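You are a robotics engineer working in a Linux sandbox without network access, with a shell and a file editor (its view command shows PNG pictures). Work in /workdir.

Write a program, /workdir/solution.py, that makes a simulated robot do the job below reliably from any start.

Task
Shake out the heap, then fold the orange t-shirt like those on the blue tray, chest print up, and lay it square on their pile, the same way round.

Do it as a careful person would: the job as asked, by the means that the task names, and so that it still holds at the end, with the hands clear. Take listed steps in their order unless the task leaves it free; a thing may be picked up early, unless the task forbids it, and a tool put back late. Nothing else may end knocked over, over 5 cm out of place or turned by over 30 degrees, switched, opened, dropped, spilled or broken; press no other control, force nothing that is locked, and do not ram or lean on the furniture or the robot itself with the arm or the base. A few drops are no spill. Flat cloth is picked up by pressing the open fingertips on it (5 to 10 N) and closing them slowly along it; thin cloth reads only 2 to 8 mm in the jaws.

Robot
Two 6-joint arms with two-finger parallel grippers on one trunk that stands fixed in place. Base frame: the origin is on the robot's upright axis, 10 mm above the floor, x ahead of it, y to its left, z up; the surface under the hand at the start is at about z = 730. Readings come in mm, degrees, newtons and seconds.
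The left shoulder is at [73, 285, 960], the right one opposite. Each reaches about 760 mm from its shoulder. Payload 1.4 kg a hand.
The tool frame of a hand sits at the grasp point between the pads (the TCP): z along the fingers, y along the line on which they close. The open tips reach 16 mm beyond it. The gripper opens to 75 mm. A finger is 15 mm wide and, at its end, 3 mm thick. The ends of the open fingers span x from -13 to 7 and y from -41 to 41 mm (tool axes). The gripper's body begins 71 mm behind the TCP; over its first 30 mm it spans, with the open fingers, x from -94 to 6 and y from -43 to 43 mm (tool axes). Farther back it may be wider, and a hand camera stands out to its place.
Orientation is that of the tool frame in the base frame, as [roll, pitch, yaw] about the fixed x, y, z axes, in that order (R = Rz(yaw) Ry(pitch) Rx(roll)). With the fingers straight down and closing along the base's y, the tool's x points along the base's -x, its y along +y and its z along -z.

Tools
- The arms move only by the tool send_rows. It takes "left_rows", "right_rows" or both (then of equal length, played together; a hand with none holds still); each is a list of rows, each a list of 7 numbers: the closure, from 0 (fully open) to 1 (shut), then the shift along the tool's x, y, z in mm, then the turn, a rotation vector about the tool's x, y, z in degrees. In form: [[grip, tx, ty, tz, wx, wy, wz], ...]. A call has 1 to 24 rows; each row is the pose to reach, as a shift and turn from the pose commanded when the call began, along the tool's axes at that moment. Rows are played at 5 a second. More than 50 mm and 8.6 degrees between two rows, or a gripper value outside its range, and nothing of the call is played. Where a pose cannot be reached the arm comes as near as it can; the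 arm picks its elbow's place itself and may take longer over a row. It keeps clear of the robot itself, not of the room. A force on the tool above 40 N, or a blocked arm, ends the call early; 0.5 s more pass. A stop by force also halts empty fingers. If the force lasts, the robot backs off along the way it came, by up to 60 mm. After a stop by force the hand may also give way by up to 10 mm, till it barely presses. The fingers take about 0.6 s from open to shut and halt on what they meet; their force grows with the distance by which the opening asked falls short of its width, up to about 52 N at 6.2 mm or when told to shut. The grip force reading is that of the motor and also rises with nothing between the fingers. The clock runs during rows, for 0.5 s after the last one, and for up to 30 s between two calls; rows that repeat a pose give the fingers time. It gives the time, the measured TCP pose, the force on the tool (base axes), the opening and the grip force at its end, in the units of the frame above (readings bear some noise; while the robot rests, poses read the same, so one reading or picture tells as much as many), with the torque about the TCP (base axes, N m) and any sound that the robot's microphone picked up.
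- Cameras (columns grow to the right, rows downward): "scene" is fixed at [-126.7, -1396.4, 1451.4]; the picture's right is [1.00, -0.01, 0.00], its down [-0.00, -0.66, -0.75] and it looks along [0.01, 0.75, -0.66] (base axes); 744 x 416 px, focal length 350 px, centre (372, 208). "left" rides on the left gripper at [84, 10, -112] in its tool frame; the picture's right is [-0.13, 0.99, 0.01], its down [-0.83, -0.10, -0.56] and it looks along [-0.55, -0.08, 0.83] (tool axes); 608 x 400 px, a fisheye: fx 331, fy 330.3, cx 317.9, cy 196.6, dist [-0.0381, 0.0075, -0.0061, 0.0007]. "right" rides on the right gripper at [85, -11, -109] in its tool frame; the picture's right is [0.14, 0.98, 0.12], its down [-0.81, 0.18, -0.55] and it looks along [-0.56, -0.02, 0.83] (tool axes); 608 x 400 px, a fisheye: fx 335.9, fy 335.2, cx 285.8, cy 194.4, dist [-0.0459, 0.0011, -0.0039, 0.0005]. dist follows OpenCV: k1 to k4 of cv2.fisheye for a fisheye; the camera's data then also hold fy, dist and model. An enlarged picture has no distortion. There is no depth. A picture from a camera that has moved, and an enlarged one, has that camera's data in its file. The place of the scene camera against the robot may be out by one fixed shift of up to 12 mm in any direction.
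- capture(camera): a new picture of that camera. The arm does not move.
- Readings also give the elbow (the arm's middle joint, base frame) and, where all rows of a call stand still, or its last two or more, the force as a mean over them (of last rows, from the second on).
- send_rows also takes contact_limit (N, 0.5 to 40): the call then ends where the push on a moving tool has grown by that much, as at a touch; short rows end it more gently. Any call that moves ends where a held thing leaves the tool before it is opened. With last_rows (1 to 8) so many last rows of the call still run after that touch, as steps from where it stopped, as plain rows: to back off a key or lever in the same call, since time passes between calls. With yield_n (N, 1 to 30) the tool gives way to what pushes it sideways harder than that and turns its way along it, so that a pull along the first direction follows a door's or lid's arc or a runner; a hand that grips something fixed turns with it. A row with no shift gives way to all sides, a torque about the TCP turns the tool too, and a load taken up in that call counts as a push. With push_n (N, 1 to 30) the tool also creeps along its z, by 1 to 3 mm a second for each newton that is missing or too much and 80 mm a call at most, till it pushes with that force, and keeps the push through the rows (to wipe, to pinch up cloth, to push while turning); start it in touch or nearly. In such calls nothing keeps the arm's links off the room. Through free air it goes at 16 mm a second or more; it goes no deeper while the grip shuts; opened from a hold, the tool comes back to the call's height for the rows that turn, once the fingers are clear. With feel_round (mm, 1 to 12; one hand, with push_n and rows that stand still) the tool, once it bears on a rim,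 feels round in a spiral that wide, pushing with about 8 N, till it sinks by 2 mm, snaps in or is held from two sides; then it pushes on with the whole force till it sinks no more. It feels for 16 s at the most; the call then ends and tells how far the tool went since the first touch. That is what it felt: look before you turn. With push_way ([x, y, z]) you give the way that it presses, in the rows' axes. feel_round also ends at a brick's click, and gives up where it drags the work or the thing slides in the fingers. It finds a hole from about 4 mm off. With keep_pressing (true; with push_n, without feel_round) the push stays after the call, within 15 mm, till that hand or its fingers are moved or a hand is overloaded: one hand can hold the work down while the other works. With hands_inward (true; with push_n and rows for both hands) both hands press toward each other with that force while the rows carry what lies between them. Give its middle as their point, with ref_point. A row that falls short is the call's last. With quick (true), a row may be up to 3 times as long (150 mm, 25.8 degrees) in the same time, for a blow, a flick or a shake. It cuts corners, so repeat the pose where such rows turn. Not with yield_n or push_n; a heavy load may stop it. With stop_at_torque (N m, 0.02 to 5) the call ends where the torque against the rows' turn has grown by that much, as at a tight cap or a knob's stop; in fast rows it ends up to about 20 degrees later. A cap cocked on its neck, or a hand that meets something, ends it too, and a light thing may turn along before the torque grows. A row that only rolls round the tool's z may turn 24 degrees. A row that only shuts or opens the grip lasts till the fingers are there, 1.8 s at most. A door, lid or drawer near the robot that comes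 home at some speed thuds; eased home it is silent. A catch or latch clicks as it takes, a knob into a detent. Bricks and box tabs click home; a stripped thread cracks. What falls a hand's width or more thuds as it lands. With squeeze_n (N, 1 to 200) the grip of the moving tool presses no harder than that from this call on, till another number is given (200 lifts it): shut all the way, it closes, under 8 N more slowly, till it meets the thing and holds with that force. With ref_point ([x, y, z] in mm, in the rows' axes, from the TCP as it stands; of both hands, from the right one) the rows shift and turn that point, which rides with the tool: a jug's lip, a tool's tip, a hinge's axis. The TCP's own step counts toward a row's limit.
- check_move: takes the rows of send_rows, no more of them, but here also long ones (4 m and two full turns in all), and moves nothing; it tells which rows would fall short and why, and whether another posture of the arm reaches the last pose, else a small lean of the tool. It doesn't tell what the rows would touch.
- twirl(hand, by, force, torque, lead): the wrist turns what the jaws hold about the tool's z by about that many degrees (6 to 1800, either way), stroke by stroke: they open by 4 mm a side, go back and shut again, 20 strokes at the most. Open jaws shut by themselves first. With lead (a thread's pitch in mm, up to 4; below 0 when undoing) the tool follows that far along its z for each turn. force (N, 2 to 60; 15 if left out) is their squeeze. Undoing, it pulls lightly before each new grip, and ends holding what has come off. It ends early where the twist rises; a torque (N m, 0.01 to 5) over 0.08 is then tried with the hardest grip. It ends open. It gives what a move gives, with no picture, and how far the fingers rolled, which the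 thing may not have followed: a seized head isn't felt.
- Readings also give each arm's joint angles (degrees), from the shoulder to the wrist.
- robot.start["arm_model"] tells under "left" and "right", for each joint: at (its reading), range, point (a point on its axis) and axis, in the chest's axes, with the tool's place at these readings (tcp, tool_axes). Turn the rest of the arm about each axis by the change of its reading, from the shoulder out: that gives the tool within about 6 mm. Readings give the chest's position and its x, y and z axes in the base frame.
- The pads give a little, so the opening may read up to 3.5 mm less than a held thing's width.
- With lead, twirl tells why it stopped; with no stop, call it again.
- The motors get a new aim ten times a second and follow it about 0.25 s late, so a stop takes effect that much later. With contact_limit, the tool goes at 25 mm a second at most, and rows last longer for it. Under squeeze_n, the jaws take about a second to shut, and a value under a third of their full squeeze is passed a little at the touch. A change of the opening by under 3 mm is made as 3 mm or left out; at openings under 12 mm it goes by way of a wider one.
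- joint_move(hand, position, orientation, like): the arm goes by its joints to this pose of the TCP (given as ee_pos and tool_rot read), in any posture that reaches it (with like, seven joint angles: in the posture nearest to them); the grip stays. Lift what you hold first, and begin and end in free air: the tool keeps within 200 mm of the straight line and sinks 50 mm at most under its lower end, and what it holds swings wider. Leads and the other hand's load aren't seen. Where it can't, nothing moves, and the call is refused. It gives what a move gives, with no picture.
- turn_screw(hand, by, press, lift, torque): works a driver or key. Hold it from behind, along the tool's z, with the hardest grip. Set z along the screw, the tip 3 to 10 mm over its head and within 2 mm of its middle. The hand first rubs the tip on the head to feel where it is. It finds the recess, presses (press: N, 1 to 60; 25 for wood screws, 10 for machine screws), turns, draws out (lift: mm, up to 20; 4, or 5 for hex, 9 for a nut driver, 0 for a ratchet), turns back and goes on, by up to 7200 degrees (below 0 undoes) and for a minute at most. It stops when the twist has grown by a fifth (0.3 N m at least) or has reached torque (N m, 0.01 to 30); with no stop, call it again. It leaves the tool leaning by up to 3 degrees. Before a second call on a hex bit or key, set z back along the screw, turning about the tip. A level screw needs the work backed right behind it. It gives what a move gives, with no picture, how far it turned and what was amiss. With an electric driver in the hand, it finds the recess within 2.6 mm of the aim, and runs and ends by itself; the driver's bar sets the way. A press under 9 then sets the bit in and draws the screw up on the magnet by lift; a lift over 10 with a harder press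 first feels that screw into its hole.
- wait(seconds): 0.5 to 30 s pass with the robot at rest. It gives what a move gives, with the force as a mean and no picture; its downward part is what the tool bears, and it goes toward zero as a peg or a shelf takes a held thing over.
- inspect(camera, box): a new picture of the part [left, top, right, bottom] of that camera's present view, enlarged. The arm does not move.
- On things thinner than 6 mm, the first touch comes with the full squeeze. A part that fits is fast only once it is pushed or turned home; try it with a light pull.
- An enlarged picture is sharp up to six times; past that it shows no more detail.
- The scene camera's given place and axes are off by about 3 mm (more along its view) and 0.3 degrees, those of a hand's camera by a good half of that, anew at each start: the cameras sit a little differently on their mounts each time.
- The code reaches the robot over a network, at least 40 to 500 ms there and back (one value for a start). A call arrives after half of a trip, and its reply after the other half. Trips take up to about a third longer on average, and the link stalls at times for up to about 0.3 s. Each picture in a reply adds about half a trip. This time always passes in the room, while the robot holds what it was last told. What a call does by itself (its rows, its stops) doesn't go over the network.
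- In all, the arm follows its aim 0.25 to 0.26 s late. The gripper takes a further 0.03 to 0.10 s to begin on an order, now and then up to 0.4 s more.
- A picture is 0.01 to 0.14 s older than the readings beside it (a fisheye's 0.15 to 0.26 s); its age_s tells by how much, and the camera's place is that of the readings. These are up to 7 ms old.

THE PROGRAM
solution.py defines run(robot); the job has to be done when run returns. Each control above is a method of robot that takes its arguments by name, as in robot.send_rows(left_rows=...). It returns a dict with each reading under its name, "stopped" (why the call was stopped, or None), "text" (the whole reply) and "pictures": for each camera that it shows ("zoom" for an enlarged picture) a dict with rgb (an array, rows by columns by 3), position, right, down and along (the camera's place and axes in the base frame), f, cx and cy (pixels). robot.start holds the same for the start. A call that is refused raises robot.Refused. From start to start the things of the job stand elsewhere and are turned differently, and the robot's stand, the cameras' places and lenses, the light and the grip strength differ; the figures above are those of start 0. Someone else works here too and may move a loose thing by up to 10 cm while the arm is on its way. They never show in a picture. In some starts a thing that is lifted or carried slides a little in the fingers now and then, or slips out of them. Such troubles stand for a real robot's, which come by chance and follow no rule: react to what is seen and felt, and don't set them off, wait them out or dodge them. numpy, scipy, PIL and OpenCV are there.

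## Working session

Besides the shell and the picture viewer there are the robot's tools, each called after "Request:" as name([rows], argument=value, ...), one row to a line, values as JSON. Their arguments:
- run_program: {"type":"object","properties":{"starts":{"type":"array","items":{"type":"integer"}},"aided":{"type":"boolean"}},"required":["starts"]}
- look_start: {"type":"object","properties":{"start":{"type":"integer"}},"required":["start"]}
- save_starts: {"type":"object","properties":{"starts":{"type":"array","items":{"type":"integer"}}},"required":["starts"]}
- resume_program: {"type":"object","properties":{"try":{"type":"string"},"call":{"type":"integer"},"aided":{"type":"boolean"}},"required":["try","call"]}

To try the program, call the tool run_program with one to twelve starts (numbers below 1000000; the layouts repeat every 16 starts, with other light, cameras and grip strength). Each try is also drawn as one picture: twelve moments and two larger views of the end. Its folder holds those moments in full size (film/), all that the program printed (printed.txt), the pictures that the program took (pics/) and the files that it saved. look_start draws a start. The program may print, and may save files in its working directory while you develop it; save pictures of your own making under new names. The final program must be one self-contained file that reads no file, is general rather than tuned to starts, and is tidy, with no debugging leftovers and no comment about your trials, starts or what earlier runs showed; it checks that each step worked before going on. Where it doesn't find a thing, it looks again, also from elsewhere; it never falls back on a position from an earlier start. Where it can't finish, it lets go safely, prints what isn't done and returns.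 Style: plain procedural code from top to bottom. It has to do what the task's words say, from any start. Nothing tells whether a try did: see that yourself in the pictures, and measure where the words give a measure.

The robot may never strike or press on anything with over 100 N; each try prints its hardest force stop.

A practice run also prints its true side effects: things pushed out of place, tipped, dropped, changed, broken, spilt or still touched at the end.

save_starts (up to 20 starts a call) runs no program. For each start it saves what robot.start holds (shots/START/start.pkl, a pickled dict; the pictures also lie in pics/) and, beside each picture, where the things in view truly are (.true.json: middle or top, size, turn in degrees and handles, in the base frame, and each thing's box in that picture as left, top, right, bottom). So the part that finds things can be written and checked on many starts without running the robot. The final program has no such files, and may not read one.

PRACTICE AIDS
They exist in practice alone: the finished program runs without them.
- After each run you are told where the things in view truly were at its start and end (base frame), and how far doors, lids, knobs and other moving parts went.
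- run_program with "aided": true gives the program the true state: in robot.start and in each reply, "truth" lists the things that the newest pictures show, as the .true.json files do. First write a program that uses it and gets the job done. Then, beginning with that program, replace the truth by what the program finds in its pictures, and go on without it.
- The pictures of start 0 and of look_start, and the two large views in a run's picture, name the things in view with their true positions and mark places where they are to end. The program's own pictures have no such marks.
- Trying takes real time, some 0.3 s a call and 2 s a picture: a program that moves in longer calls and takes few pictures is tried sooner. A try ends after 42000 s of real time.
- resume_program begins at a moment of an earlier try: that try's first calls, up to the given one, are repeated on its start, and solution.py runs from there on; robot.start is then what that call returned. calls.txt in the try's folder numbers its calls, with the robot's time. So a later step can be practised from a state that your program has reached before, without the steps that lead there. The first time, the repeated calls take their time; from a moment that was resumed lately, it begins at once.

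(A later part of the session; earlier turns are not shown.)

```bash
cd /workdir; cat src/d_find.py
```

```text
# ---------------------------------------------------------------- recognising the shirt

# Half of the flat shirt's outline in mm, across from its middle and down from the collar's tips.
HALF_OUTLINE = np.array([[0, 19], [73, 0], [95, 19], [207, 60], [362, 165], [287, 292], [242, 277], [243, 420], [243, 680], [0, 680]], float)
NECK, COLLAR, SHOULDER_SEAM, SLEEVE, CUFF, UNDERARM, CHEST_SIDE, WAIST_SIDE, HEM = range(9)
PRINT_MIDDLE, PRINT_SIZE = np.array([0.0, 193.0]), np.array([180.0, 62.0])
PILE_HEIGHT = 44.0
# Where the flat shirt is pinched; the places for folding the far side are measured from the fold.
SHOULDER_GRIP, SLEEVE_GRIP, HEM_GRIP = np.array([[200.0, 80.0], [335.0, 172.0], [224.0, 660.0]])
FAR_GRIPS = np.array([[5.0, 60.0], [18.0, 658.0]])
# How much each edge counts in placing the outline, for it where it shows, and against it where it lies beside the cloth.
EDGE_WEIGHTS = np.array([1, 2, 1, 0.3, 0.3, 0.5, 1, 1, 0.2])
EVIDENCE = np.array([0.8, 0.3, 1, 0.5, 0.5, 0.3, 1.2, 2, 1.2])
COUNTER_EVIDENCE = np.array([0.2, 0.1, 0.3, 0.1, 0.1, 0.1, 0.6, 0.8, 0.2])


def outline_samples(corners):
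    """Points every 10 mm along an outline, their outward normals, and the edges that they lie on."""
    steps = np.diff(corners, axis=0)
    counts = np.maximum(length(steps) // 10, 1).astype(int)
    edges = np.repeat(np.arange(len(steps)), counts)
    shares = np.concatenate([(np.arange(count) + 0.5) / count for count in counts])
    return corners[edges] + shares[:, None] * steps[edges], unit(steps[edges, ::-1] * [1, -1]), edges


SAMPLES, NORMALS, EDGES = outline_samples(HALF_OUTLINE)


def lookup(image, xy):
    pixels = np.clip(np.round(to_map(xy)).astype(int), 0, np.array(MAP_SHAPE[::-1]) - 1)
    return image[pixels[..., 1], pixels[..., 0]]


def distance_field(mask):
    """For each place its distance outside the mask in mm, and the direction away from the mask."""
    outside, inside = (cv2.distanceTransform(m.astype(np.uint8), cv2.DIST_L2, 0) for m in (~mask, mask))
    distance = cv2.GaussianBlur(outside - inside + mask - 0.5, (0, 0), 1.5) * MAP_MM
    return np.dstack([distance, unit(-np.dstack(np.gradient(distance)))])


def placed(pose, points):
    """Where points of the flat shirt lie. A pose is the collar's place, the heading to the hem, and the side (1 or -1)."""
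    pose, points = np.asarray(pose)[..., None, :], np.atleast_2d(points)
    return pose[..., :2] + points[..., 1:] * direction(pose[..., 2]) + points[..., :1] * direction(pose[..., 2] + 90 * pose[..., 3])


def unplaced(pose, xy):
    pose = np.asarray(pose)[..., None, :]
    return np.stack([((xy - pose[..., :2]) * direction(pose[..., 2] + angle * pose[..., 3])).sum(-1) for angle in (90, 0)], -1)


def tray_corners(rig, poses=None):
    return placed(rig["tray"] if poses is None else poses, np.array([[-1, -1], [1, -1], [1, 1], [-1, 1]]) * rig["room"][10:12] / 2)


def matches(field, poses, points, normals, tolerance):
    """How well each point of an outline lies on the silhouette (0 to 1), where it is, and the field there."""
    xy = placed(poses, points)
    there = lookup(field, xy)
    agreement = ((placed(poses, points + normals) - xy) * there[..., 1:]).sum(-1)
    return np.exp(-0.5 * (there[..., 0] / tolerance) ** 2) * np.clip((agreement - 0.55) / 0.3, 0, 1), xy, there


def refine(field, poses, points, normals, weights, tolerances, inertia=0.3):
    """Shifts and turns the poses till the outline lies on the silhouette."""
    poses = np.array(poses, float)
    for tolerance in tolerances:
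        match, xy, there = matches(field, poses, points, normals, tolerance)
        pivot = np.average(xy, -2, weights)
        arms = (xy - pivot[..., None, :]) / 150
        J = np.stack([there[..., 1], there[..., 2], arms[..., 0] * there[..., 2] - arms[..., 1] * there[..., 1]], -2)
        weighted = J * (match * weights)[..., None, :]
        step = -np.linalg.solve(weighted @ np.swapaxes(J, -1, -2) + inertia * np.eye(3), weighted @ there[..., :1])[..., 0]
        angle, lever = np.degrees(step[..., 2] / 150), poses[..., :2] - pivot
        poses[..., :2] = pivot + step[..., :2] + length(lever)[..., None] * direction(heading(lever) + angle)
        poses[..., 2] += angle
    return poses


def outside_print(points):
    return length(np.maximum(np.abs(points - PRINT_MIDDLE) - PRINT_SIZE / 2, 0))


def find_side(rig, sight):
    """Fits one side of the flat shirt to the silhouette, trying each of its corners as that of the hem.
    Returns the best pose and how well each edge of the outline shows there."""
    rim, field, top = sight["rim"], sight["field"].copy(), grow(map_polygon(rig["table"]), -6)
    field[~top, 1:] = 0
    cover = lookup(ndimage.gaussian_filter(sight["shirt"] * 1.0, 12), rim)
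    corners = rim[(cover == ndimage.minimum_filter1d(cover, 9, mode="wrap")) & (cover < max(0.42, cover.min() + 0.01))]
    poses = [[*corner - placed([0, 0, way, side], HALF_OUTLINE[HEM])[0], way, side]
             for corner in corners for side in (1, -1) for way in range(45 - 90 * side, 316 - 90 * side, 6)]
    poses = refine(field, poses, SAMPLES, NORMALS, EDGE_WEIGHTS[EDGES], (25, 20, 15, 12, 10, 8, 8))
    match, xy, there = matches(field, poses, SAMPLES, NORMALS, 14)
    members = np.eye(len(EDGE_WEIGHTS))[EDGES] / np.bincount(EDGES)
    shown = np.where(lookup(top, xy), match, 0.6 * (there[..., 0] < 70)) @ members
    astray = np.clip(np.abs(there[..., 0]) / 80 - 0.25, 0, 1) @ members
    best = np.argmax(shown @ EVIDENCE - astray @ COUNTER_EVIDENCE + 0.1 * poses[:, 3])
    return poses[best], shown[best]


def locate_tray(rig, views):
    """Brings the tray's pose up to date, by the place where its outline has blue inside and none outside."""
    rgb = from_above(rig, views, rig["room"][12])[0]
    blueness = np.log(cv2.blur(rgb, (2, 2)) + 6.0) @ [-0.6, -0.4, 1.0]
    region = grow(map_polygon(tray_corners(rig)), 120) & map_polygon(rig["table"]) & rgb.any(-1) & (orangeness(rgb) < 0.1)
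    blue = np.interp(blueness, np.percentile(blueness[region], [60, 95]), [-1, 1]) * (orangeness(rgb) < 0.1) * rgb.any(-1)
    points, normals, _ = outline_samples(unplaced(rig["tray"], tray_corners(rig))[[0, 1, 2, 3, 0]])
    for step, count in ((10.0, 12), (3.0, 5), (1.0, 4)):
        field, steps = ndimage.gaussian_filter(blue, max(step / 4, 1)), np.arange(-count, count + 1) * step
        poses = rig["tray"] + np.stack(np.meshgrid(steps, steps, steps / 3.5, 0), -1).reshape(-1, 4)
        inner, outer = (lookup(field, placed(poses, points + out * (1 + 0.8 * step) * normals)) for out in (-1, 1))
        rig["tray"] = poses[np.argmax((inner - outer).sum(-1))]


def find_print(rgb, mask):
    """The points of the dark blue print on orange cloth."""
    tint = cv2.GaussianBlur(orangeness(rgb), (0, 0), 0.7)
    return MAP_POINTS[grow(mask & rgb.any(-1), -10) & (tint < 0.62 * np.median(tint[mask]))]


def find_shirt(rig, views):
    """The silhouette of the shirt on the table, the part of it that can be pinched, its rim and its print; or None."""
    rgb, cloth = from_above(rig, views, 7.0)
    table, tray = map_polygon(rig["table"]), map_polygon(tray_corners(rig))
    shirt = largest_blob(grow(grow(cloth & ~grow(tray, -4) & grow(table, 15), -4), 4))
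    free = grow(shirt, -8 * min(rig["misses"], 3)) & grow(table, -5) & ~grow(tray, 5)
    if (free & ~grow(tray, 45)).sum() < 200:
        return None
    rim = from_map(max(cv2.findContours(shirt.astype(np.uint8), cv2.RETR_EXTERNAL, cv2.CHAIN_APPROX_NONE)[0], key=len)[::5, 0])
    return {"shirt": shirt, "free": free, "field": distance_field(shirt), "rim": rim, "print": find_print(rgb, shirt)}


def measure(mask, way):
    """The pose of a folded shirt whose collar points against the heading way, its size, and its two sides every 10 mm."""
    points = MAP_POINTS[mask]
    pose = np.r_[points.mean(0), way, 1]
    for _ in range(4):
        across, down = unplaced(pose, points).T
        top, bottom = np.percentile(down, [0.05, 99.5])
        stations = np.arange(top + 65, max(bottom - 25, top + 120), 10)
        slices = np.digitize(down, stations)
        sides = np.array([extreme(across, slices, range(1, len(stations))) for extreme in (ndimage.minimum, ndimage.maximum)])
        slope, middle = np.polyfit(stations[1:] - 5 - top, sides.mean(0), 1)
        pose = np.r_[placed(pose, [middle, top])[0], pose[2] + np.degrees(slope), 1]
    width = np.median(sides[1] - sides[0])
    return {"pose": pose, "length": bottom - top, "width": width, "sides": sides, "fill": len(points) * MAP_MM ** 2 / (bottom - top - 20) / max(width, 1)}


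def find_pile(rig, views):
    """The pile's size, pose and print, and the tray's pose; the collar is at the end that is less square."""
    rgb, cloth = from_above(rig, views, PILE_HEIGHT - 2)
    mask = largest_blob(grow(grow(cloth & from_above(rig, views, 20.0)[1] & map_polygon(tray_corners(rig)), -4), 4))
    if mask.sum() < 5000:
        raise Trouble("the pile on the tray is not in sight")
    way = rig["tray"][2]
    down = MAP_POINTS[mask] @ direction(way)
    pile = measure(mask, way if (down < down.min() + 25).sum() < (down > down.max() - 25).sum() else way + 180)
    return {**pile, "print": unplaced(pile["pose"], find_print(rgb, mask)), "tray": rig["tray"]}


def pile_pose(rig):
    """The pose of the pile, which goes along with the tray."""
    pose, tray = rig["pile"]["pose"], rig["pile"]["tray"]
    return np.r_[placed(rig["tray"], unplaced(tray, pose[:2]))[0], pose[2] + rig["tray"][2] - tray[2], 1]


def lies_square(rig, views):
    """Whether nothing sticks out over the pile's edges, and the whole print shows over that of the shirt below."""
    pile, pose = rig["pile"], pile_pose(rig)
    rgb, cloth = from_above(rig, views, PILE_HEIGHT + 10)
    stack = largest_blob(grow(grow(cloth & grow(map_polygon(tray_corners(rig)), 100), -4), 4))
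    letters = unplaced(pose, find_print(rgb, stack))
    if len(letters) <= 0.6 * len(pile["print"]):
        return False
    across, down = unplaced(pose, MAP_POINTS[stack]).T
    overhangs = np.array([-across.min(), across.max(), -down.min(), down.max()]) - [pile["width"] / 2, pile["width"] / 2, 0, pile["length"]]
    shift = letters.mean(0) - pile["print"].mean(0)
    slant = np.degrees(np.polyfit(*letters.T, 1)[0] - np.polyfit(*pile["print"].T, 1)[0])
    note("SQUARE", overhangs, shift, slant.round(1), len(letters), len(pile["print"]), letters.std(0), pile["print"].std(0))
    return overhangs.max() < 24 and np.abs(shift).max() < 24 and abs(slant) < 8


def spot_on_shirt(sight, pose, point):
    """Where a point of the flat shirt lies, going by the outline round it."""
    weights = np.exp(-(length(SAMPLES - point) / 130) ** 2)
    return placed(refine(sight["field"], pose, SAMPLES, NORMALS, weights, (20, 14, 10, 8), inertia=1.0), point)[0]


def shows_print(sight, pose):
    return (outside_print(unplaced(pose, sight["print"])) < 25).sum() > max(120, 0.6 * len(sight["print"]))


def tip_spot(sight, score):
    """A spot just inside the cloth's point of highest score, and the heading in which that tip points."""
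    points = MAP_POINTS[sight["free"]]
    tip = points[np.argmax(score[sight["free"]])]
    out = unit(tip - points[length(points - tip) < 80].mean(0))
    return np.r_[tip - 27 * out, heading(out)]


def out_of_reach(rig, hand, xy):
    return np.maximum(reach(rig, hand, xy) - 676, 0)


def spot_near(rig, sight, hand, xy):
    """The nearest spot that lies well on the cloth and on the table, and that this hand reaches."""
    spots = MAP_POINTS[sight["free"]]
    outside = np.maximum(lookup(sight["field"], spots)[:, 0] + 15, lookup(distance_field(map_polygon(rig["table"])), spots)[:, 0] + 18)
    return spots[np.argmin(length(spots - xy[:2]) + 12 * out_of_reach(rig, hand, spots) + 5 * np.maximum(outside, 0))]


def end_spot(rig, sight, hand, way):
    """A spot at the cloth's end toward this heading, and the heading in which that end points."""
    spot = tip_spot(sight, MAP_POINTS @ direction(way))
    return np.r_[spot_near(rig, sight, hand, spot), spot[2]]


def sharpest_tip(rig, sight):
    """A spot at the narrowest tip that the right hand reaches."""
    score = -ndimage.gaussian_filter(sight["shirt"] * 1.0, 20) - out_of_reach(rig, "right", MAP_POINTS) / 20
    return spot_near(rig, sight, "right", tip_spot(sight, score))
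```

```bash
cd /workdir; cat src/e_unfold.py src/f_fold.py
```

```text
# ---------------------------------------------------------------- shaking out

# The hands' way with the hanging shirt: share of the distance from the table's near edge, and height.
SHAKE = ((1, 580), (1, 480), (1, 600), (0.9, 480), (0.7, 590), (0.45, 575), (0.2, 560), (0.05, 545), (0, 520))
BRING = ((1, 580), (0.85, 580), (0.55, 575), (0.25, 560), (0.05, 545), (0, 520))
LAY = ((0, 480), (0, 425), (0, 360), (0, 290), (0.03, 220), (0.12, 160), (0.26, 110), (0.42, 70), (0.58, 45), (0.74, 30), (0.88, 28),
       (0.97, 28), (1, 26))


def free_length(rig, poses=None):
    """The length of the table to the right of the tray."""
    return table_coordinates(rig, tray_corners(rig, poses))[..., 1].min(-1) - rig["room"][2]


def left_end(rig):
    """How far to the left the shirt may lie."""
    return min(rig["room"][2] + free_length(rig) - 25, 200)


def shake_with_one_hand(rig, spot, height=3.0, **how):
    """Lifts the shirt clear of the table by one spot, shakes it and lays it down lengthwise."""
    spot = at_height(spot, rig["table_z"] + height)[None]
    high, low = np.array([[[360.0, -450, 1570]], [[360.0, -450, 1445]]])
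    first, last = np.array([[75.0, -550]]), np.array([[360.0, min(left_end(rig), 120) - 20]])
    while reach(rig, "right", on_table(rig, *last[0])) > 695:
        last -= [8, 3]
    above, touching, down = (on_table(rig, *(first + share * (last - first)).T, height) for share, height in ((0, 725), (0.2, 590), (1, 25)))
    path = route(spot, (spot + up(60), 70), (at_height(0.6 * spot + 0.4 * high, spot[:, 2] + 330), 130), (low - up(100), 130), (high, 80),
                 (low, 130), (high, 130), (low, 130), (high, 130), (above, 65), (touching, 70), (down, 110))
    ridges = heading(path - FOOT["right"]) - np.interp(path[..., 2], [1000, 1500], [0, 80])
    plan = plan_carry(rig, ["right"], path, ridges, grip_firmness=0.06)
    pinch(rig, plan, **how)
    set_down(rig, plan)


def abreast(rig, depth, height, span, shift):
    """Places for the left and the right hand, side by side over the free part of the table."""
    return on_table(rig, depth, (rig["room"][2] + left_end(rig)) / 2 + shift + np.array([span, -span]) / 2, height)


def swing(start, goal, shares):
    """Rows for two hands that turn the line between them rather than shorten it."""
    shares = np.asarray(shares)[:, None]
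    a, b = start[0] - start[1], goal[0] - goal[1]
    spans = length(a[:2]) + shares * (length(b[:2]) - length(a[:2]))
    lines = np.c_[direction(heading(a) + shares[:, 0] * wrap(heading(b) - heading(a))) * spans, a[2] + shares * (b[2] - a[2])]
    middles = start.mean(0) + shares * (goal.mean(0) - start.mean(0))
    return np.stack([middles + lines / 2, middles - lines / 2], 1)


def lift_and_stretch(rig, spots, ridges, expected, raised, shift):
    """Lifts the shirt by two spots and parts the hands till it is taut; returns their attitudes and the distance that keeps it so."""
    spots = at_height(spots, rig["table_z"] + 3)
    span = min(length(spots[0] - spots[1]), 720)
    path = swing(spots, abreast(rig, 100, 0, span, shift), [0, 0, 0.1, 0.25, 0.45, 0.65, 0.85, 1])
    path = path + np.array([0, 0.1, 0.27, 0.45, 0.63, 0.8, 0.92, 1])[:, None, None] * at_height(np.zeros((2, 2)), 580 + raised)
    lines = np.unwrap(heading(path[:, 0] - path[:, 1]), period=360)[[*range(8), 7], None]
    span = np.clip(expected + 65, span + 65, span + 140)
    path = np.vstack([path, [abreast(rig, 100, 580 + raised, span, shift)]])
    twists = np.clip(wrap(ridges - lines[0], 180), -70, 20) * np.linspace(1, 0, len(path))[:, None]
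    plan = plan_carry(rig, HANDS, path, lines + twists, grip_firmness=0.1, either_way=False)
    pinch(rig, plan)
    while True:
        follow(rig, plan, slice(5, -4))
        reached = length((fingertips(rig, "left") - fingertips(rig, "right"))[:2])
        if span - reached > 28 or span > 830:
            return plan["angles"][-5], reached - 0.3 * (span - reached)
        span += 90
        path = np.array([abreast(rig, 100, 580 + raised, span - less, shift) for less in (90, 0)])
        plan = plan_carry(rig, HANDS, path, lines[-1], held=plan["angles"][-5])


def shake_with_both_hands(rig, spots, ridges, expected=700.0, hem=(0, 0), farthest=655.0, depth=510.0, way=SHAKE):
    """Shakes the shirt out by two spots, lowers it past the table's near edge and draws it up over that, away from the robot.
    A hand at the hem is held a little higher, so that the collar hangs flat."""
    order = np.argsort(-spots[:, 1])
    spots, ridges, hem = spots[order], np.broadcast_to(ridges, 2)[order], np.array(hem)[order]
    raised, shift = 45.0 * hem, 25.0 * (hem[0] - hem[1])
    held, span = lift_and_stretch(rig, spots, ridges, expected, raised, shift)
    near, far = np.maximum(200 - abreast(rig, 0, 0, span, shift)[:, 0], -40), np.full(2, depth)
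    for _ in range(60):
        near += 2 * (length((abreast(rig, near, 0, span, shift) - FEET)[:, :2]) < 215)
        far -= 4 * np.array([reach(rig, hand, spot) > farthest for hand, spot in zip(HANDS, abreast(rig, far, 0, span, shift))])
    far = np.minimum(far, far.min() + 50)
    path = [abreast(rig, near + share * (100 - near), height + raised, span, shift) for share, height in way]
    path += [abreast(rig, near + share * (far - near), height + raised * (1 - share), span, shift) for share, height in LAY]
    set_down(rig, plan_carry(rig, HANDS, np.array(path), rig["table_yaw"] + 90, held=held), 4)


def lies_flat(pose, shown):
    """Whether the shirt lies along the table with its collar to the right, and its near side shows from the collar to the hem."""
    parts = [shown[NECK:SLEEVE].mean() > 0.5, shown[SLEEVE:CHEST_SIDE].mean() > 0.25, shown[CHEST_SIDE:HEM].mean() > 0.6, shown[HEM] > 0.4]
    return pose[3] > 0 and abs(wrap(pose[2] - 90)) < 25 and all(parts)


def shake_again(rig, sight, state):
    """Makes the shake that suits how the shirt lies, and tells how it should lie then:
    in a long "bunch", "spread" from two hands, or on its front with the far side "folded" in."""
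    rig["shakes"] = rig["shakes"] + 1 if state in ("spread", "folded") else 0
    ends = np.array([end_spot(rig, sight, hand, rig["table_yaw"] + way) for hand, way in zip(HANDS, (63, -117))])
    spot = ends[1] if state in ("bunch", "packet") else sharpest_tip(rig, sight)
    if state == "bunch" and length(ends[0, :2] - ends[1, :2]) > 570 - 30 * rig["repeats"]:
        shake_with_both_hands(rig, ends, ends[:, 2])
        return "spread"
    if rig["shakes"]:
        pose, shown = find_side(rig, sight)
        note("FIT", round(shown @ EVIDENCE, 1), pose, (shown * 100).round(), len(sight["print"]), shows_print(sight, pose))
        if lies_flat(pose, shown) and shows_print(sight, pose) and rig["shakes"] < 10:
            places = FAR_GRIPS + [rig["size"][1] / 2, 0]
            spots = np.array([spot_on_shirt(sight, pose, place) for place in places])
            shake_with_both_hands(rig, spots, pose[2], length(places[1] - places[0]), (0, 1), 720, 478.0, BRING)
            return "folded"
        corner = tip_spot(sight, -length(MAP_POINTS - placed(pose, HALF_OUTLINE[HEM] + [70, 110])[0]))[:2]
        hem, hem_from_right = (spot_near(rig, sight, hand, corner) for hand in HANDS)
        shoulder = spot_near(rig, sight, "right", spot_on_shirt(sight, pose, SHOULDER_GRIP))
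        promising = pose[3] > 0 and shown @ EVIDENCE > (2.8 if pose[2] < 76 else 5.4) and rig["shakes"] < (10 if lies_flat(pose, shown) else 4)
        if promising and length(hem - corner) < 70 and hem[1] > shoulder[1] + 100 and length(hem - shoulder) > 400:
            shake_with_both_hands(rig, np.array([shoulder, hem]), heading(hem - shoulder), length(HEM_GRIP - SHOULDER_GRIP), (0, 1), 695)
            return "spread"
        if length(hem_from_right - corner) < 70:
            spot = hem_from_right
    shake_with_one_hand(rig, spot)
    return "bunch"


def far_fold(sight, pose):
    """How far the folded far side lies from the shirt's middle, at the shoulder and at the hem, and how crooked it is."""
    across, down = unplaced(pose, MAP_POINTS[sight["shirt"]]).T
    stations = np.arange(70, 650, 20)
    edge = -ndimage.minimum(across, np.digitize(down, stations), range(1, len(stations)))
    line = np.polyfit(stations[1:] - 10, edge, 1)
    return np.polyval(line, [60, 665]), np.abs(edge - np.polyval(line, stations[1:] - 10)).max()


# ---------------------------------------------------------------- folding

# Friction of cloth on the table, the y where both hands reach the collar, and the tray's radius of gyration.
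FRICTION, COLLAR_Y, TRAY_GYRATION = 0.5, -340.0, 200.0
# The way to the pile: shares of the turn and of the height, then distance beyond the place of release and share of the shirt's length.
LIFT = np.array([[0, 0, 0.02, 0.08, 0.19, 0.34, 0.52, 0.7, 0.85, 0.95], [0, 0.12, 0.34, 0.58, 0.8, 0.95, 1, 1, 1, 1]])
TRAIL = ((125, 1.17), (155, 1.17), (196, 1.17), (250, 1.18), (285, 1.18), (270, 1.03), (225, 0.76), (158, 0.53), (86, 0.33), (26, 0.17), (0, 0.05))
# Turn, tilt and side of the left and the right hand at four stations of that way.
FLIP = np.array([[0, 42, -12, -6, 3, -12], [0, 35, 15, 0, -8, 15], [0, 35, 65, 10, -8, 70], [5, 35, 40, 35, 20, 55]])


def carry(rig, path, ridges, leans=0.0, strokes=0, sweeps=(0.0, 0.0), stiffness=0.0, **how):
    """Pinches the cloth with both hands at the path's first row and lets go so many strokes before its last."""
    plan = plan_carry(rig, HANDS, path, ridges, leans, sweeps=sweeps, stiffness=stiffness)
    pinch(rig, plan, **how)
    set_down(rig, plan, strokes=strokes)


def stroked(path, way, distance):
    """The path with two more rows, on which the opened fingers stroke the pinched edge flat."""
    return np.vstack([path, [path[-1] + at_height(share * distance * direction(way), rise) for share, rise in ((0.5, 0), (1, 4))]])


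def fold_near_side(rig, sight, pose, line):
    """Turns the near sleeve and hem corner over onto the shirt's back, about a line so far from its middle at the shoulder and the hem."""
    candidates = np.array([spot_on_shirt(sight, pose, SLEEVE_GRIP - shift * np.array([0.8, 0.6])) for shift in range(0, 90, 8)])
    sleeve = candidates[np.argmax(np.minimum(table_coordinates(rig, candidates)[:, 0], 24))]
    grips = unplaced(pose, np.array([spot_on_shirt(sight, pose, HEM_GRIP), sleeve]))
    lines = np.interp(grips[:, 1], FAR_GRIPS[:, 1], line + [5, 0])
    radii = grips[:, 0] - lines
    path = [at_height(placed(pose, grips), rig["table_z"] + 3)]
    for out, rise in ((0.93, 0.2), (0.75, 0.5), (0.45, 0.8), (0.1, 0.97), (-0.2, 0.92), (-0.5, 0.72), (-0.75, 0.45), (-0.92, 0.2), (-1, 0)):
        xy = placed(pose, np.c_[lines + out * radii + 8 * (1 - out), grips[:, 1] + [5, 0]])
        path.append(at_height(xy, rig["table_z"] + np.array([16, 22]) + rise * (radii - 15)))
    path = stroked(np.array(path), pose[2] - 90, 40)
    carry(rig, path, pose[2], np.linspace(0, 30, len(path))[:, None, None] * direction(pose[2] - 90), 2, opening=44)


def near_side_grips(strip):
    """Spots at the hem and at the shoulder on the near side of the lengthwise folded shirt."""
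    return placed(strip["pose"], np.c_[strip["sides"][1, [-3, 2]] - 18, [strip["length"] - 40, 85]])


def pull_nearer(rig, strip):
    """Draws the lengthwise folded shirt by its near side to the table's near right corner."""
    spots = at_height(near_side_grips(strip), rig["table_z"] + 4)
    hem = on_table(rig, 365 - rig["room"][0], min(35, left_end(rig) - 45), 14)
    shoulder = hem - (length(spots[0] - spots[1]) + 4) * at_height(direction(82), 0)
    shoulder[0] += max(25 - table_coordinates(rig, shoulder)[0], 0)
    path = route(spots, (spots + up(12), 20), (np.array([hem, shoulder]), 55))
    carry(rig, path, heading(path[:, :1] - path[:, 1:]), stiffness=0.1, opening=46)


def fold_in_half(rig, strip, wanted):
    """Lifts the hem, draws the shirt along till its collar is within both hands' reach, and lays the hem on the shoulders."""
    pose, free = strip["pose"], strip["length"] - 38
    spots = at_height(placed(pose, np.c_[strip["sides"][::-1, -1] + [-24, 24], [free, free]]), rig["table_z"] + 4)
    ahead = at_height(direction(pose[2]), 0)
    goal = COLLAR_Y - spots[:, 1].mean()
    lying = free + FRICTION * 280 - np.sqrt((FRICTION * 280) ** 2 + 280 ** 2 + 2 * FRICTION * 280 * free)
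    top = goal - (2 * wanted - 5 - strip["length"]) + lying + FRICTION * lying * np.arccosh(1 + 280 / (FRICTION * lying))
    radius = (free - 90) / 2
    way = list(route((0, 0), (np.array([0, 25]), 30), (np.array([0.3 * top, 150]), 65), (np.array([top, 280]), 50)))
    way += [(top, 280), ((top + goal + radius) / 2, 280)]
    way += [(goal + radius * (1 - out), 24 + rise * (radius - 24))
            for out, rise in ((0, 0.95), (0.2, 0.88), (0.45, 0.7), (0.68, 0.48), (0.86, 0.26), (0.97, 0.08), (1, 0))]
    path = stroked(np.array([spots + shift * ahead + up(height) for shift, height in way]), pose[2] + 180, 45)
    carry(rig, path, pose[2] + 90, -np.linspace(7, 30, len(path))[:, None, None] * ahead[:2], 2, 22 * ahead, 0.1, opening=54)


def push_tray(rig, cost):
    """Pushes the tray by its left or right rim, with the shut left hand, to the pose of least cost."""
    pushes = []
    for side, ahead, slant in itertools.product((1, -1), range(-160, 161, 10), range(-16, 17, 4)):
        contact, way = np.array([side * (rig["room"][10] / 2 + 4), ahead]), slant - 90 * side
        yaws = rig["tray"][2] + np.degrees(contact[::-1] @ direction(way - 90) / TRAY_GYRATION ** 2) * np.arange(0, 180, 6)
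        steps = 6 * direction(yaws + way)
        poses = np.c_[rig["tray"][:2] + np.cumsum(steps, 0) - steps[0], yaws, np.ones(len(yaws))]
        path = np.vstack([placed(poses[:1], contact + [side * 24, 0]), placed(poses, contact)])
        fine = (np.abs(length(path - FOOT["left"][:2]) - 430) < 188) & (table_coordinates(rig, path)[..., 1] < rig["room"][3] - 8)
        costs = np.where(np.cumprod(fine)[1:], cost(poses) + 0.1 * abs(slant), np.inf)
        last = np.argmin(costs)
        pushes.append((costs[last], path[:last + 2], np.r_[yaws[0], yaws[:last + 1]] - 90 * side))
    _, path, ways = min(pushes, key=lambda push: push[0])
    plan = plan_carry(rig, ["left"], at_height(path, rig["table_z"] + 2), ways[:, None] + 90, 15 * direction(ways)[:, None])
    approach(rig, plan, 1)
    follow(rig, plan, [1, 2, 3, 4, 4], forces=up([0, 0, 0, -1, -1]))
    rows = [*range(5, len(path) + 4), -5, -5, -5]
    follow(rig, plan, rows, forces=at_height(7 * direction(np.r_[ways[1:], [ways[-1]] * 3]) * np.minimum(np.arange(len(rows)) / 3, 1)[:, None], -1)[:, None])
    follow(rig, plan, slice(-5, None), shifts=at_height(-12 * direction(ways[-1]), 0))


def tray_shift(poses, home):
    """How far the tray is from a pose, in mm; a degree counts as two."""
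    return length((poses - home) * [1, 1, 2, 0])


def pile_strain(rig, poses):
    """By how much the pile is too far for the right hand (mm) and too much turned for the left wrist (two for a degree)."""
    pose = pile_pose(rig)
    spots = placed(poses, unplaced(rig["tray"], placed(pose, [[105, 35], [-80, rig["size"][0] - 15]])))
    twist = wrap(heading(spots[..., 1, :] - FOOT["left"][:2]) + 180 - pose[2] - poses[..., 2] + rig["tray"][2])
    return np.maximum(reach(rig, "right", spots[..., 0, :]) - 698, 0) + 2 * np.maximum(twist - 20, 0)


def shift_tray(rig, lack):
    """Pushes the tray just so far as is needed, and remembers where it stood."""
    if rig["tray_home"] is None:
        rig["tray_home"] = rig["tray"]
    push_tray(rig, lambda poses: lack(poses) + 0.1 * tray_shift(poses, rig["tray_home"]))


def put_tray_back(rig):
    """Pushes the tray back to where it stood; tells whether it is there."""
    for tries_left in range(5, -1, -1):
        if rig["tray_home"] is None:
            return True
        try:
            look(rig)
            if tray_shift(rig["tray"], rig["tray_home"]) < 42 - 6 * tries_left:
                rig["tray_home"] = None
            elif tries_left:
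                push_tray(rig, lambda poses: tray_shift(poses, rig["tray_home"]))
        except Trouble as trouble:
            print(trouble)
            let_go_safely(rig)
    return rig["tray_home"] is None


def lay_on_pile(rig, packet):
    """Hangs the folded shirt by its fold, turns its front away from the robot, swings it out and lays it on the pile, collar first."""
    pile, across, hang = rig["pile"], (packet["width"] / 2 - 60) * np.array([1, -1]), packet["length"] + 5
    spots = at_height(placed(packet["pose"], np.c_[across, [packet["length"] - 30] * 2]), rig["table_z"] + 5)
    end = pile["length"] - 15
    trail = [at_height(placed(pile["pose"], np.c_[-across - [7, -7], [end - ahead] * 2]), rig["table_z"] + PILE_HEIGHT + rise * hang) for ahead, rise in TRAIL]
    path = swing(spots, at_height(trail[0], spots[0, 2]), LIFT[0]) + up(LIFT[1] * (trail[0] - spots)[0, 2])
    path = stroked(np.vstack([path, trail]), pile["pose"][2] + np.array([-12, 12]), 45)
    turns, tilts, sides = np.array([np.interp(range(len(path)), [0, 6, 14, 20], column) for column in FLIP.T]).reshape(2, 3, -1).transpose(1, 2, 0)
    ridges = np.unwrap(heading(path[:, 1] - path[:, 0]), period=360)[:, None] + turns
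    leans = tilts[..., None] * direction(ridges) + sides[..., None] * direction(ridges + 90)
    plan = plan_carry(rig, HANDS, path, ridges, leans, sweeps=25 * direction(ridges[0] + 90), stiffness=0.2, either_way=False)
    pinch(rig, plan, opening=58, force=9)
    set_down(rig, plan, strokes=2)


def smooth(rig):
    """Strokes the shirt on the pile from its middle to both sides, at several places along it."""
    stroke = np.array([[78, 45, 0, 0], [78, 12, 0, 0], [78, -2, 0, 2], [90, -2, 1, 2.5], [104, -2, 2, 2.5], [115, -2, 2, 2], [119, 12, 0, 0], [115, 45, 0, 0]])
    pose, stations = pile_pose(rig), rig["pile"]["length"] - np.array([215, 125, 35])
    out, height, pull, press = np.tile(stroke, (len(stations), 1)).T
    spots = np.stack(np.broadcast_arrays(np.outer(out, [-1, 1]), np.repeat(stations, len(stroke))[:, None]), -1)
    outward = direction(pose[2] + np.array([-90, 90]))
    path = at_height(placed(pose, spots), rig["table_z"] + PILE_HEIGHT + height[:, None])
    plan = plan_carry(rig, HANDS, path, heading(path - FEET), -25 * outward, grip_firmness=0.06)
    approach(rig, plan, 1)
    follow(rig, plan, slice(1, None), forces=np.pad(at_height(pull[:, None, None] * outward, -press[:, None]), [(3, 4), (0, 0), (0, 0)]))
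```

```bash
cd /workdir; cat src/g_main.py src/dev.py src/dev2.py src/dev3.py
```

```text
# ---------------------------------------------------------------- the job

MOST_STEPS, STEPS_FOR_A_NEW_START = 90, 22


def is_neat(shape, size):
    """Whether a folded shirt has this length and width, straight sides and full corners."""
    note("NEAT", shape["pose"], round(shape["length"]), round(shape["width"]), round(shape["fill"], 3), shape["sides"][:, ::4].round().ravel())
    bulges = np.abs(shape["sides"]) - shape["width"] / 2
    return (abs(shape["length"] - size[0]) < 0.05 * size[0] and abs(shape["width"] - size[1]) < 19
            and -25 < bulges.min() and bulges.max() < 14 and shape["fill"] > 0.96)


def step_on_table(rig, views, sight, state):
    """Makes the next fold if the last step came out well, else shakes the shirt out. Returns the state that should follow."""
    wanted, width = rig["size"]
    if state == "folded":
        pose, shown = find_side(rig, sight)
        far, crooked = far_fold(sight, pose)
        note("FAR", pose, (shown * 100).round(), far, crooked, len(sight["print"]))
        if lies_flat(pose, shown) and len(sight["print"]) < 100 and np.abs(far - width / 2).max() < 18 and crooked < 14:
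            rig["way"] = pose[2]
            fold_near_side(rig, sight, pose, width + 0.4 * (far.mean() - width / 2) - far)
            return "strip"
    if state == "strip":
        strip = measure(sight["shirt"], rig["way"])
        grips = near_side_grips(strip)
        if not is_neat(strip, (HALF_OUTLINE[HEM, 1] - 10, width - 5)):
            shake_with_both_hands(rig, grips, rig["way"], length(grips[0] - grips[1]), (1, 0), 700)
            return "spread"
        if grips[:, 0].max() > 400:
            pull_nearer(rig, strip)
            return "strip"
        fold_in_half(rig, strip, wanted)
        return "packet"
    if state == "packet" and is_neat(measure(sight["shirt"], rig["way"]), (wanted - 13, width)):
        rig["pile"] = find_pile(rig, views)
        if pile_strain(rig, rig["tray"]) > 22 + 6 * rig["repeats"]:
            taken = table_coordinates(rig, sight["rim"])[:, 1].max() - rig["room"][2] + 20
            shift_tray(rig, lambda poses: pile_strain(rig, poses) + 3 * np.maximum(taken - free_length(rig, poses), 0))
            return "packet"
        rig["carried"] = True
        lay_on_pile(rig, measure(sight["shirt"], rig["way"]))
        return "laid"
    if state == "bunch" and free_length(rig) < 695 - 15 * rig["repeats"]:
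        shift_tray(rig, lambda poses: np.maximum(725 - free_length(rig, poses), 0))
        return "bunch"
    return shake_again(rig, sight, state)


def next_step(rig, state, steps_left):
    """Looks at how things lie and makes one step. Returns the state that should follow."""
    views = look(rig)
    if "pile" not in rig:
        rig["pile"] = find_pile(rig, views)
        rig["size"] = rig["pile"]["length"], rig["pile"]["width"] - 4
        note("PILE", rig["pile"]["pose"], rig["size"])
    sight = find_shirt(rig, views)
    if sight is not None:
        return step_on_table(rig, views, sight, state)
    if not rig["carried"]:
        raise Trouble("the loose shirt is not in sight")
    if state == "laid":
        smooth(rig)
        return "smoothed"
    if lies_square(rig, views):
        if state != "smoothed":
            raise Trouble("the loose shirt is not in sight")
        return "done"
    if steps_left < STEPS_FOR_A_NEW_START:
        return "askew"
    shake_with_one_hand(rig, placed(pile_pose(rig), [60, rig["size"][0] - 90])[0], PILE_HEIGHT + 8, opening=30, force=4)
    return "bunch"


def job(rig, state="heap"):
    """Goes from step to step till the shirt lies on the pile; returns the last state."""
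    for steps_left in range(MOST_STEPS, 0, -1):
        try:
            before, state = state, next_step(rig, state, steps_left)
            rig.update(misses=0, repeats=rig["repeats"] + 1 if state == before else 0)
        except Trouble as trouble:
            print("Trying again:", trouble)
            rig["misses"] += 1
            lifted = any(holds(rig, hand) and fingertips(rig, hand)[2] > rig["table_z"] + 40 for hand in HANDS)
            if (lifted or rig["misses"] > 1) and state not in ("laid", "smoothed"):
                state = "heap"
            let_go_safely(rig)
        if state in ("done", "askew") or rig["misses"] > 6:
            break
    return state


def run(robot):
    rig = {"robot": robot, "reply": robot.start, "misses": 0, "repeats": 0, "shakes": 0, "tray_home": None, "carried": False}
    rig["aim"] = {hand: np.r_[read_joints(rig, hand), 1 - robot.start[hand + "_grip_width"] / 75] for hand in HANDS}
    try:
        hold_still(rig)
        survey(rig)
    except Trouble as trouble:
        print(f"Not done: the shirt is untouched, because {trouble}.")
        return
    state = job(rig)
    if not put_tray_back(rig):
        print("Not done: the tray is not back in its place.")
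    if state == "done":
        print("The shirt is folded and lies on the pile.")
    elif state in ("laid", "smoothed", "askew"):
        print("Not done: the shirt is on the pile, but not smooth and square on it.")
    else:
        print("Not done: the shirt is not folded and laid on the pile.")


import pickle, time, os, traceback
np.set_printoptions(precision=1, suppress=True, linewidth=200)
LOG = []


def note(*a):
    with open("log.txt", "a") as f:
        print(*a, file=f)


def pack(o):
    if isinstance(o, dict):
        return {k: 0 if k == "field" else (("png", cv2.imencode(".png", v.astype(np.uint8))[1], v.dtype) if k in ("rgb", "free", "shirt", "cloth") else pack(v)) for k, v in o.items() if k not in ("robot", "log", "bare")}
    if isinstance(o, list):
        return [pack(v) for v in o]
    return o


def keep(tag, o):
    pickle.dump(pack(o), open(f"k{len(LOG):02d}_{tag}.pkl", "wb"))
    LOG.append(tag)


class Spy:
    def __init__(s, robot):
        s.r, s.start, s.Refused, s.truth, s.t0, s.clock = robot, robot.start, robot.Refused, {}, time.time(), robot.start.get("clock", 0)
        s.calls = 0

    def __getattr__(s, name):
        def call(**kw):
            t = time.time()
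            r = getattr(s.r, name)(**kw)
            seen = set()
            s.calls += 1
            for thing in r.get("truth") or []:
                n = thing["name"] + ("2" if thing["name"] in seen else "")
                seen.add(n)
                s.truth[n] = thing
            if name in ("send_rows", "wait"):
                n = max([len(kw.get(h + "_rows", [])) for h in HANDS])
                note(f"[{r['clock']:.1f} +{r['clock'] - s.clock:.1f} w{time.time() - t:.0f}/{time.time() - s.t0:.0f}] {name} n{n} {'Q' if kw.get('quick') else ''}", r["stopped"] or "",
                     *[f"{h[0]}: {np.array(r[h + '_ee_pos'])} F{np.array(r[h + '_ft_force'])} g{r[h + '_grip_width']}/{r[h + '_grasp_force']}" for h in HANDS if h + "_rows" in kw])
                extra = [l for l in r["text"].splitlines() if not l.startswith(("left_", "right_", "clock", "chest", "truth")) and "joints allow" not in l]
                if extra:
                    note("    TEXT", " | ".join(extra)[:600])
                s.clock = r["clock"]
            return r
        return call


def look(rig):
    views, zooms = [], []
    for k, q in enumerate(OVERVIEW + rig["misses"] % 3 * np.array([-4, -5, 6, 0, 0, 0])):
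        travel(rig, {"left": np.r_[q * MIRROR, 1], "right": np.r_[q, 1]}, rest=1)
        views += [take_view(rig, hand) for hand in HANDS]
        zooms += [take_view(rig, hand, [150, 0, 450, 300]) for hand in ZOOMS.get(NOW[0], ())]
    side = scene_zoom(rig, (480, -30, 760), 600)
    locate_tray(rig, views)
    keep("look", dict(views=views, zooms=zooms, side=side, tray=rig["tray"], truth=dict(rig["robot"].truth)))
    note("LOOK", len(LOG) - 1)
    note("TRAY", rig["tray"], "calls", rig["robot"].calls)
    return views


ZOOMS, NOW = {"smoothed": ["left"]}, ["heap"]
T0, LIMIT = time.time(), 95


def out_of_time():
    return time.time() - T0 > LIMIT * 60 or os.path.exists("/workdir/ctl/stop")


def scene_zoom(rig, at, radius):
    cam = SCENE[0]
    (u, v), r = project(cam, np.array(at, float)), radius * cam["f"] / length(np.array(at) - cam["position"])
    h, w = cam["rgb"].shape[:2]
    try:
        return rig["robot"].inspect(camera="scene", box=[int(max(u - r, 0)), int(max(v - r * 0.7, 0)), int(min(u + r, w)), int(min(v + r * 0.7, h))])["pictures"]["zoom"]
    except Exception as e:
        note("zoom", e)


def snap(rig, tag, cams=()):
    tips = np.array([fingertips(rig, h) for h in HANDS])
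    pics = [scene_zoom(rig, tips.mean(0) - [0, 0, (tips[:, 2].mean() - rig["table_z"]) / 2], 450)] + [rig["robot"].capture(camera=c)["pictures"][c] for c in cams]
    keep("snap_" + tag, dict(pics=pics, truth=dict(rig["robot"].truth), tips=tips))
    note("SNAP", len(LOG) - 1, tag, tips.ravel())


SCENE = []
SNAPS = {"lay_on_pile": (-6,), "fold_in_half": (-6,)}
plain_plan_carry, plain_set_down = plan_carry, set_down


def caller():
    return [f.name for f in traceback.extract_stack() if f.name not in ("<lambda>", "carry", "plan_carry", "set_down", "caller")][-1]


def plan_carry(rig, *a, **k):
    try:
        p = plain_plan_carry(rig, *a, **k)
    except Trouble as e:
        v = e.__traceback__.tb_next.tb_frame.f_locals
        m = margins(rig, v["hands"], v["path"], v["angles"])
        note("NOPLAN", caller(), v["room"].round(), m.argmin(-1), v["path"][4].ravel(), v["angles"][4].ravel())
        raise
    room = margins(rig, p["hands"], p["path"], p["angles"])
    if len(p["path"]) > 11:
        note("PLAN", caller(), len(p["path"]), room.min().round(), *np.unravel_index(room.argmin(), room.shape), p["path"][4].ravel(), p["angles"][4].ravel(), p["path"][-5].ravel(), p["angles"][-5].ravel())
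    return p


def set_down(rig, plan, first=5, *a, **k):
    for stop in SNAPS.get(caller(), ()):
        stop %= len(plan["path"])
        follow(rig, plan, slice(first, stop))
        snap(rig, caller(), HANDS)
        first = stop
    plain_set_down(rig, plan, first, *a, **k)


plain_next_step, plain_run, plain_survey, plain_job = next_step, run, survey, job


def next_step(rig, state, steps_left):
    if out_of_time():
        look(rig)
        return "askew"
    NOW[0] = state
    note("STATE", state, rig["tray_home"], "calls", rig["robot"].calls)
    try:
        return plain_next_step(rig, state, steps_left if REDO else 0)
    except Trouble as t:
        note("TROUBLE", t)
        raise


def survey(rig):
    if rig["robot"].start["clock"] < 1:
        plain_survey(rig)
        return keep("rig", rig)
    old = pickle.load(open(f"/workdir/runs/{RESUME['run']}/k00_rig.pkl", "rb"))
    rig.update({k: old[k] for k in ("errors", "room", "table", "tray", "table_z", "table_yaw")})
    SCENE[0] = pickle.load(open(f"/workdir/shots/{int(RESUME['run'].split('start')[1]) % 16}/start.pkl", "rb"))["pictures"]["scene"]
    for hand in HANDS:
        if rig["aim"][hand][6] > 0.75:
            rig["aim"][hand][6] = 1
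    if RESUME.get("slid"):
        rig["tray_home"] = rig["tray"]
    if "pile" in RESUME:
        rig["pile"] = find_pile(rig, saved_look(rig, RESUME["pile"]))
        rig["size"] = rig["pile"]["length"], rig["pile"]["width"] - 4
    rig.update(RESUME.get("rig", {}))
    keep("rig", rig)


def saved_look(rig, name):
    k = unpack(pickle.load(open("/workdir/runs/" + name + "_look.pkl", "rb")))
    rig["tray"] = k["tray"]
    return k["views"]


def job(rig):
    if rig["robot"].start["clock"] < 1:
        state = plain_job(rig)
    elif "op" in RESUME:
        state = RESUME["op"](rig, saved_look(rig, RESUME["sight"]))
        NOW[0] = "smoothed"
        look(rig)
    else:
        state = plain_job(rig, RESUME["state"])
    note("END", state)
    return state


def run(robot):
    SCENE.append(robot.start["pictures"].get("scene"))
    plain_run(Spy(robot))


def unpack(o):
    if isinstance(o, dict):
        return {k: unpack(v) for k, v in o.items()}
    if isinstance(o, list):
        return [unpack(v) for v in o]
    if isinstance(o, tuple) and len(o) == 3 and isinstance(o[0], str) and o[0] == "png":
        return cv2.imdecode(o[1], -1).astype(o[2])
    return o
REDO = False
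SNAPS = {}
LIMIT = 125
```

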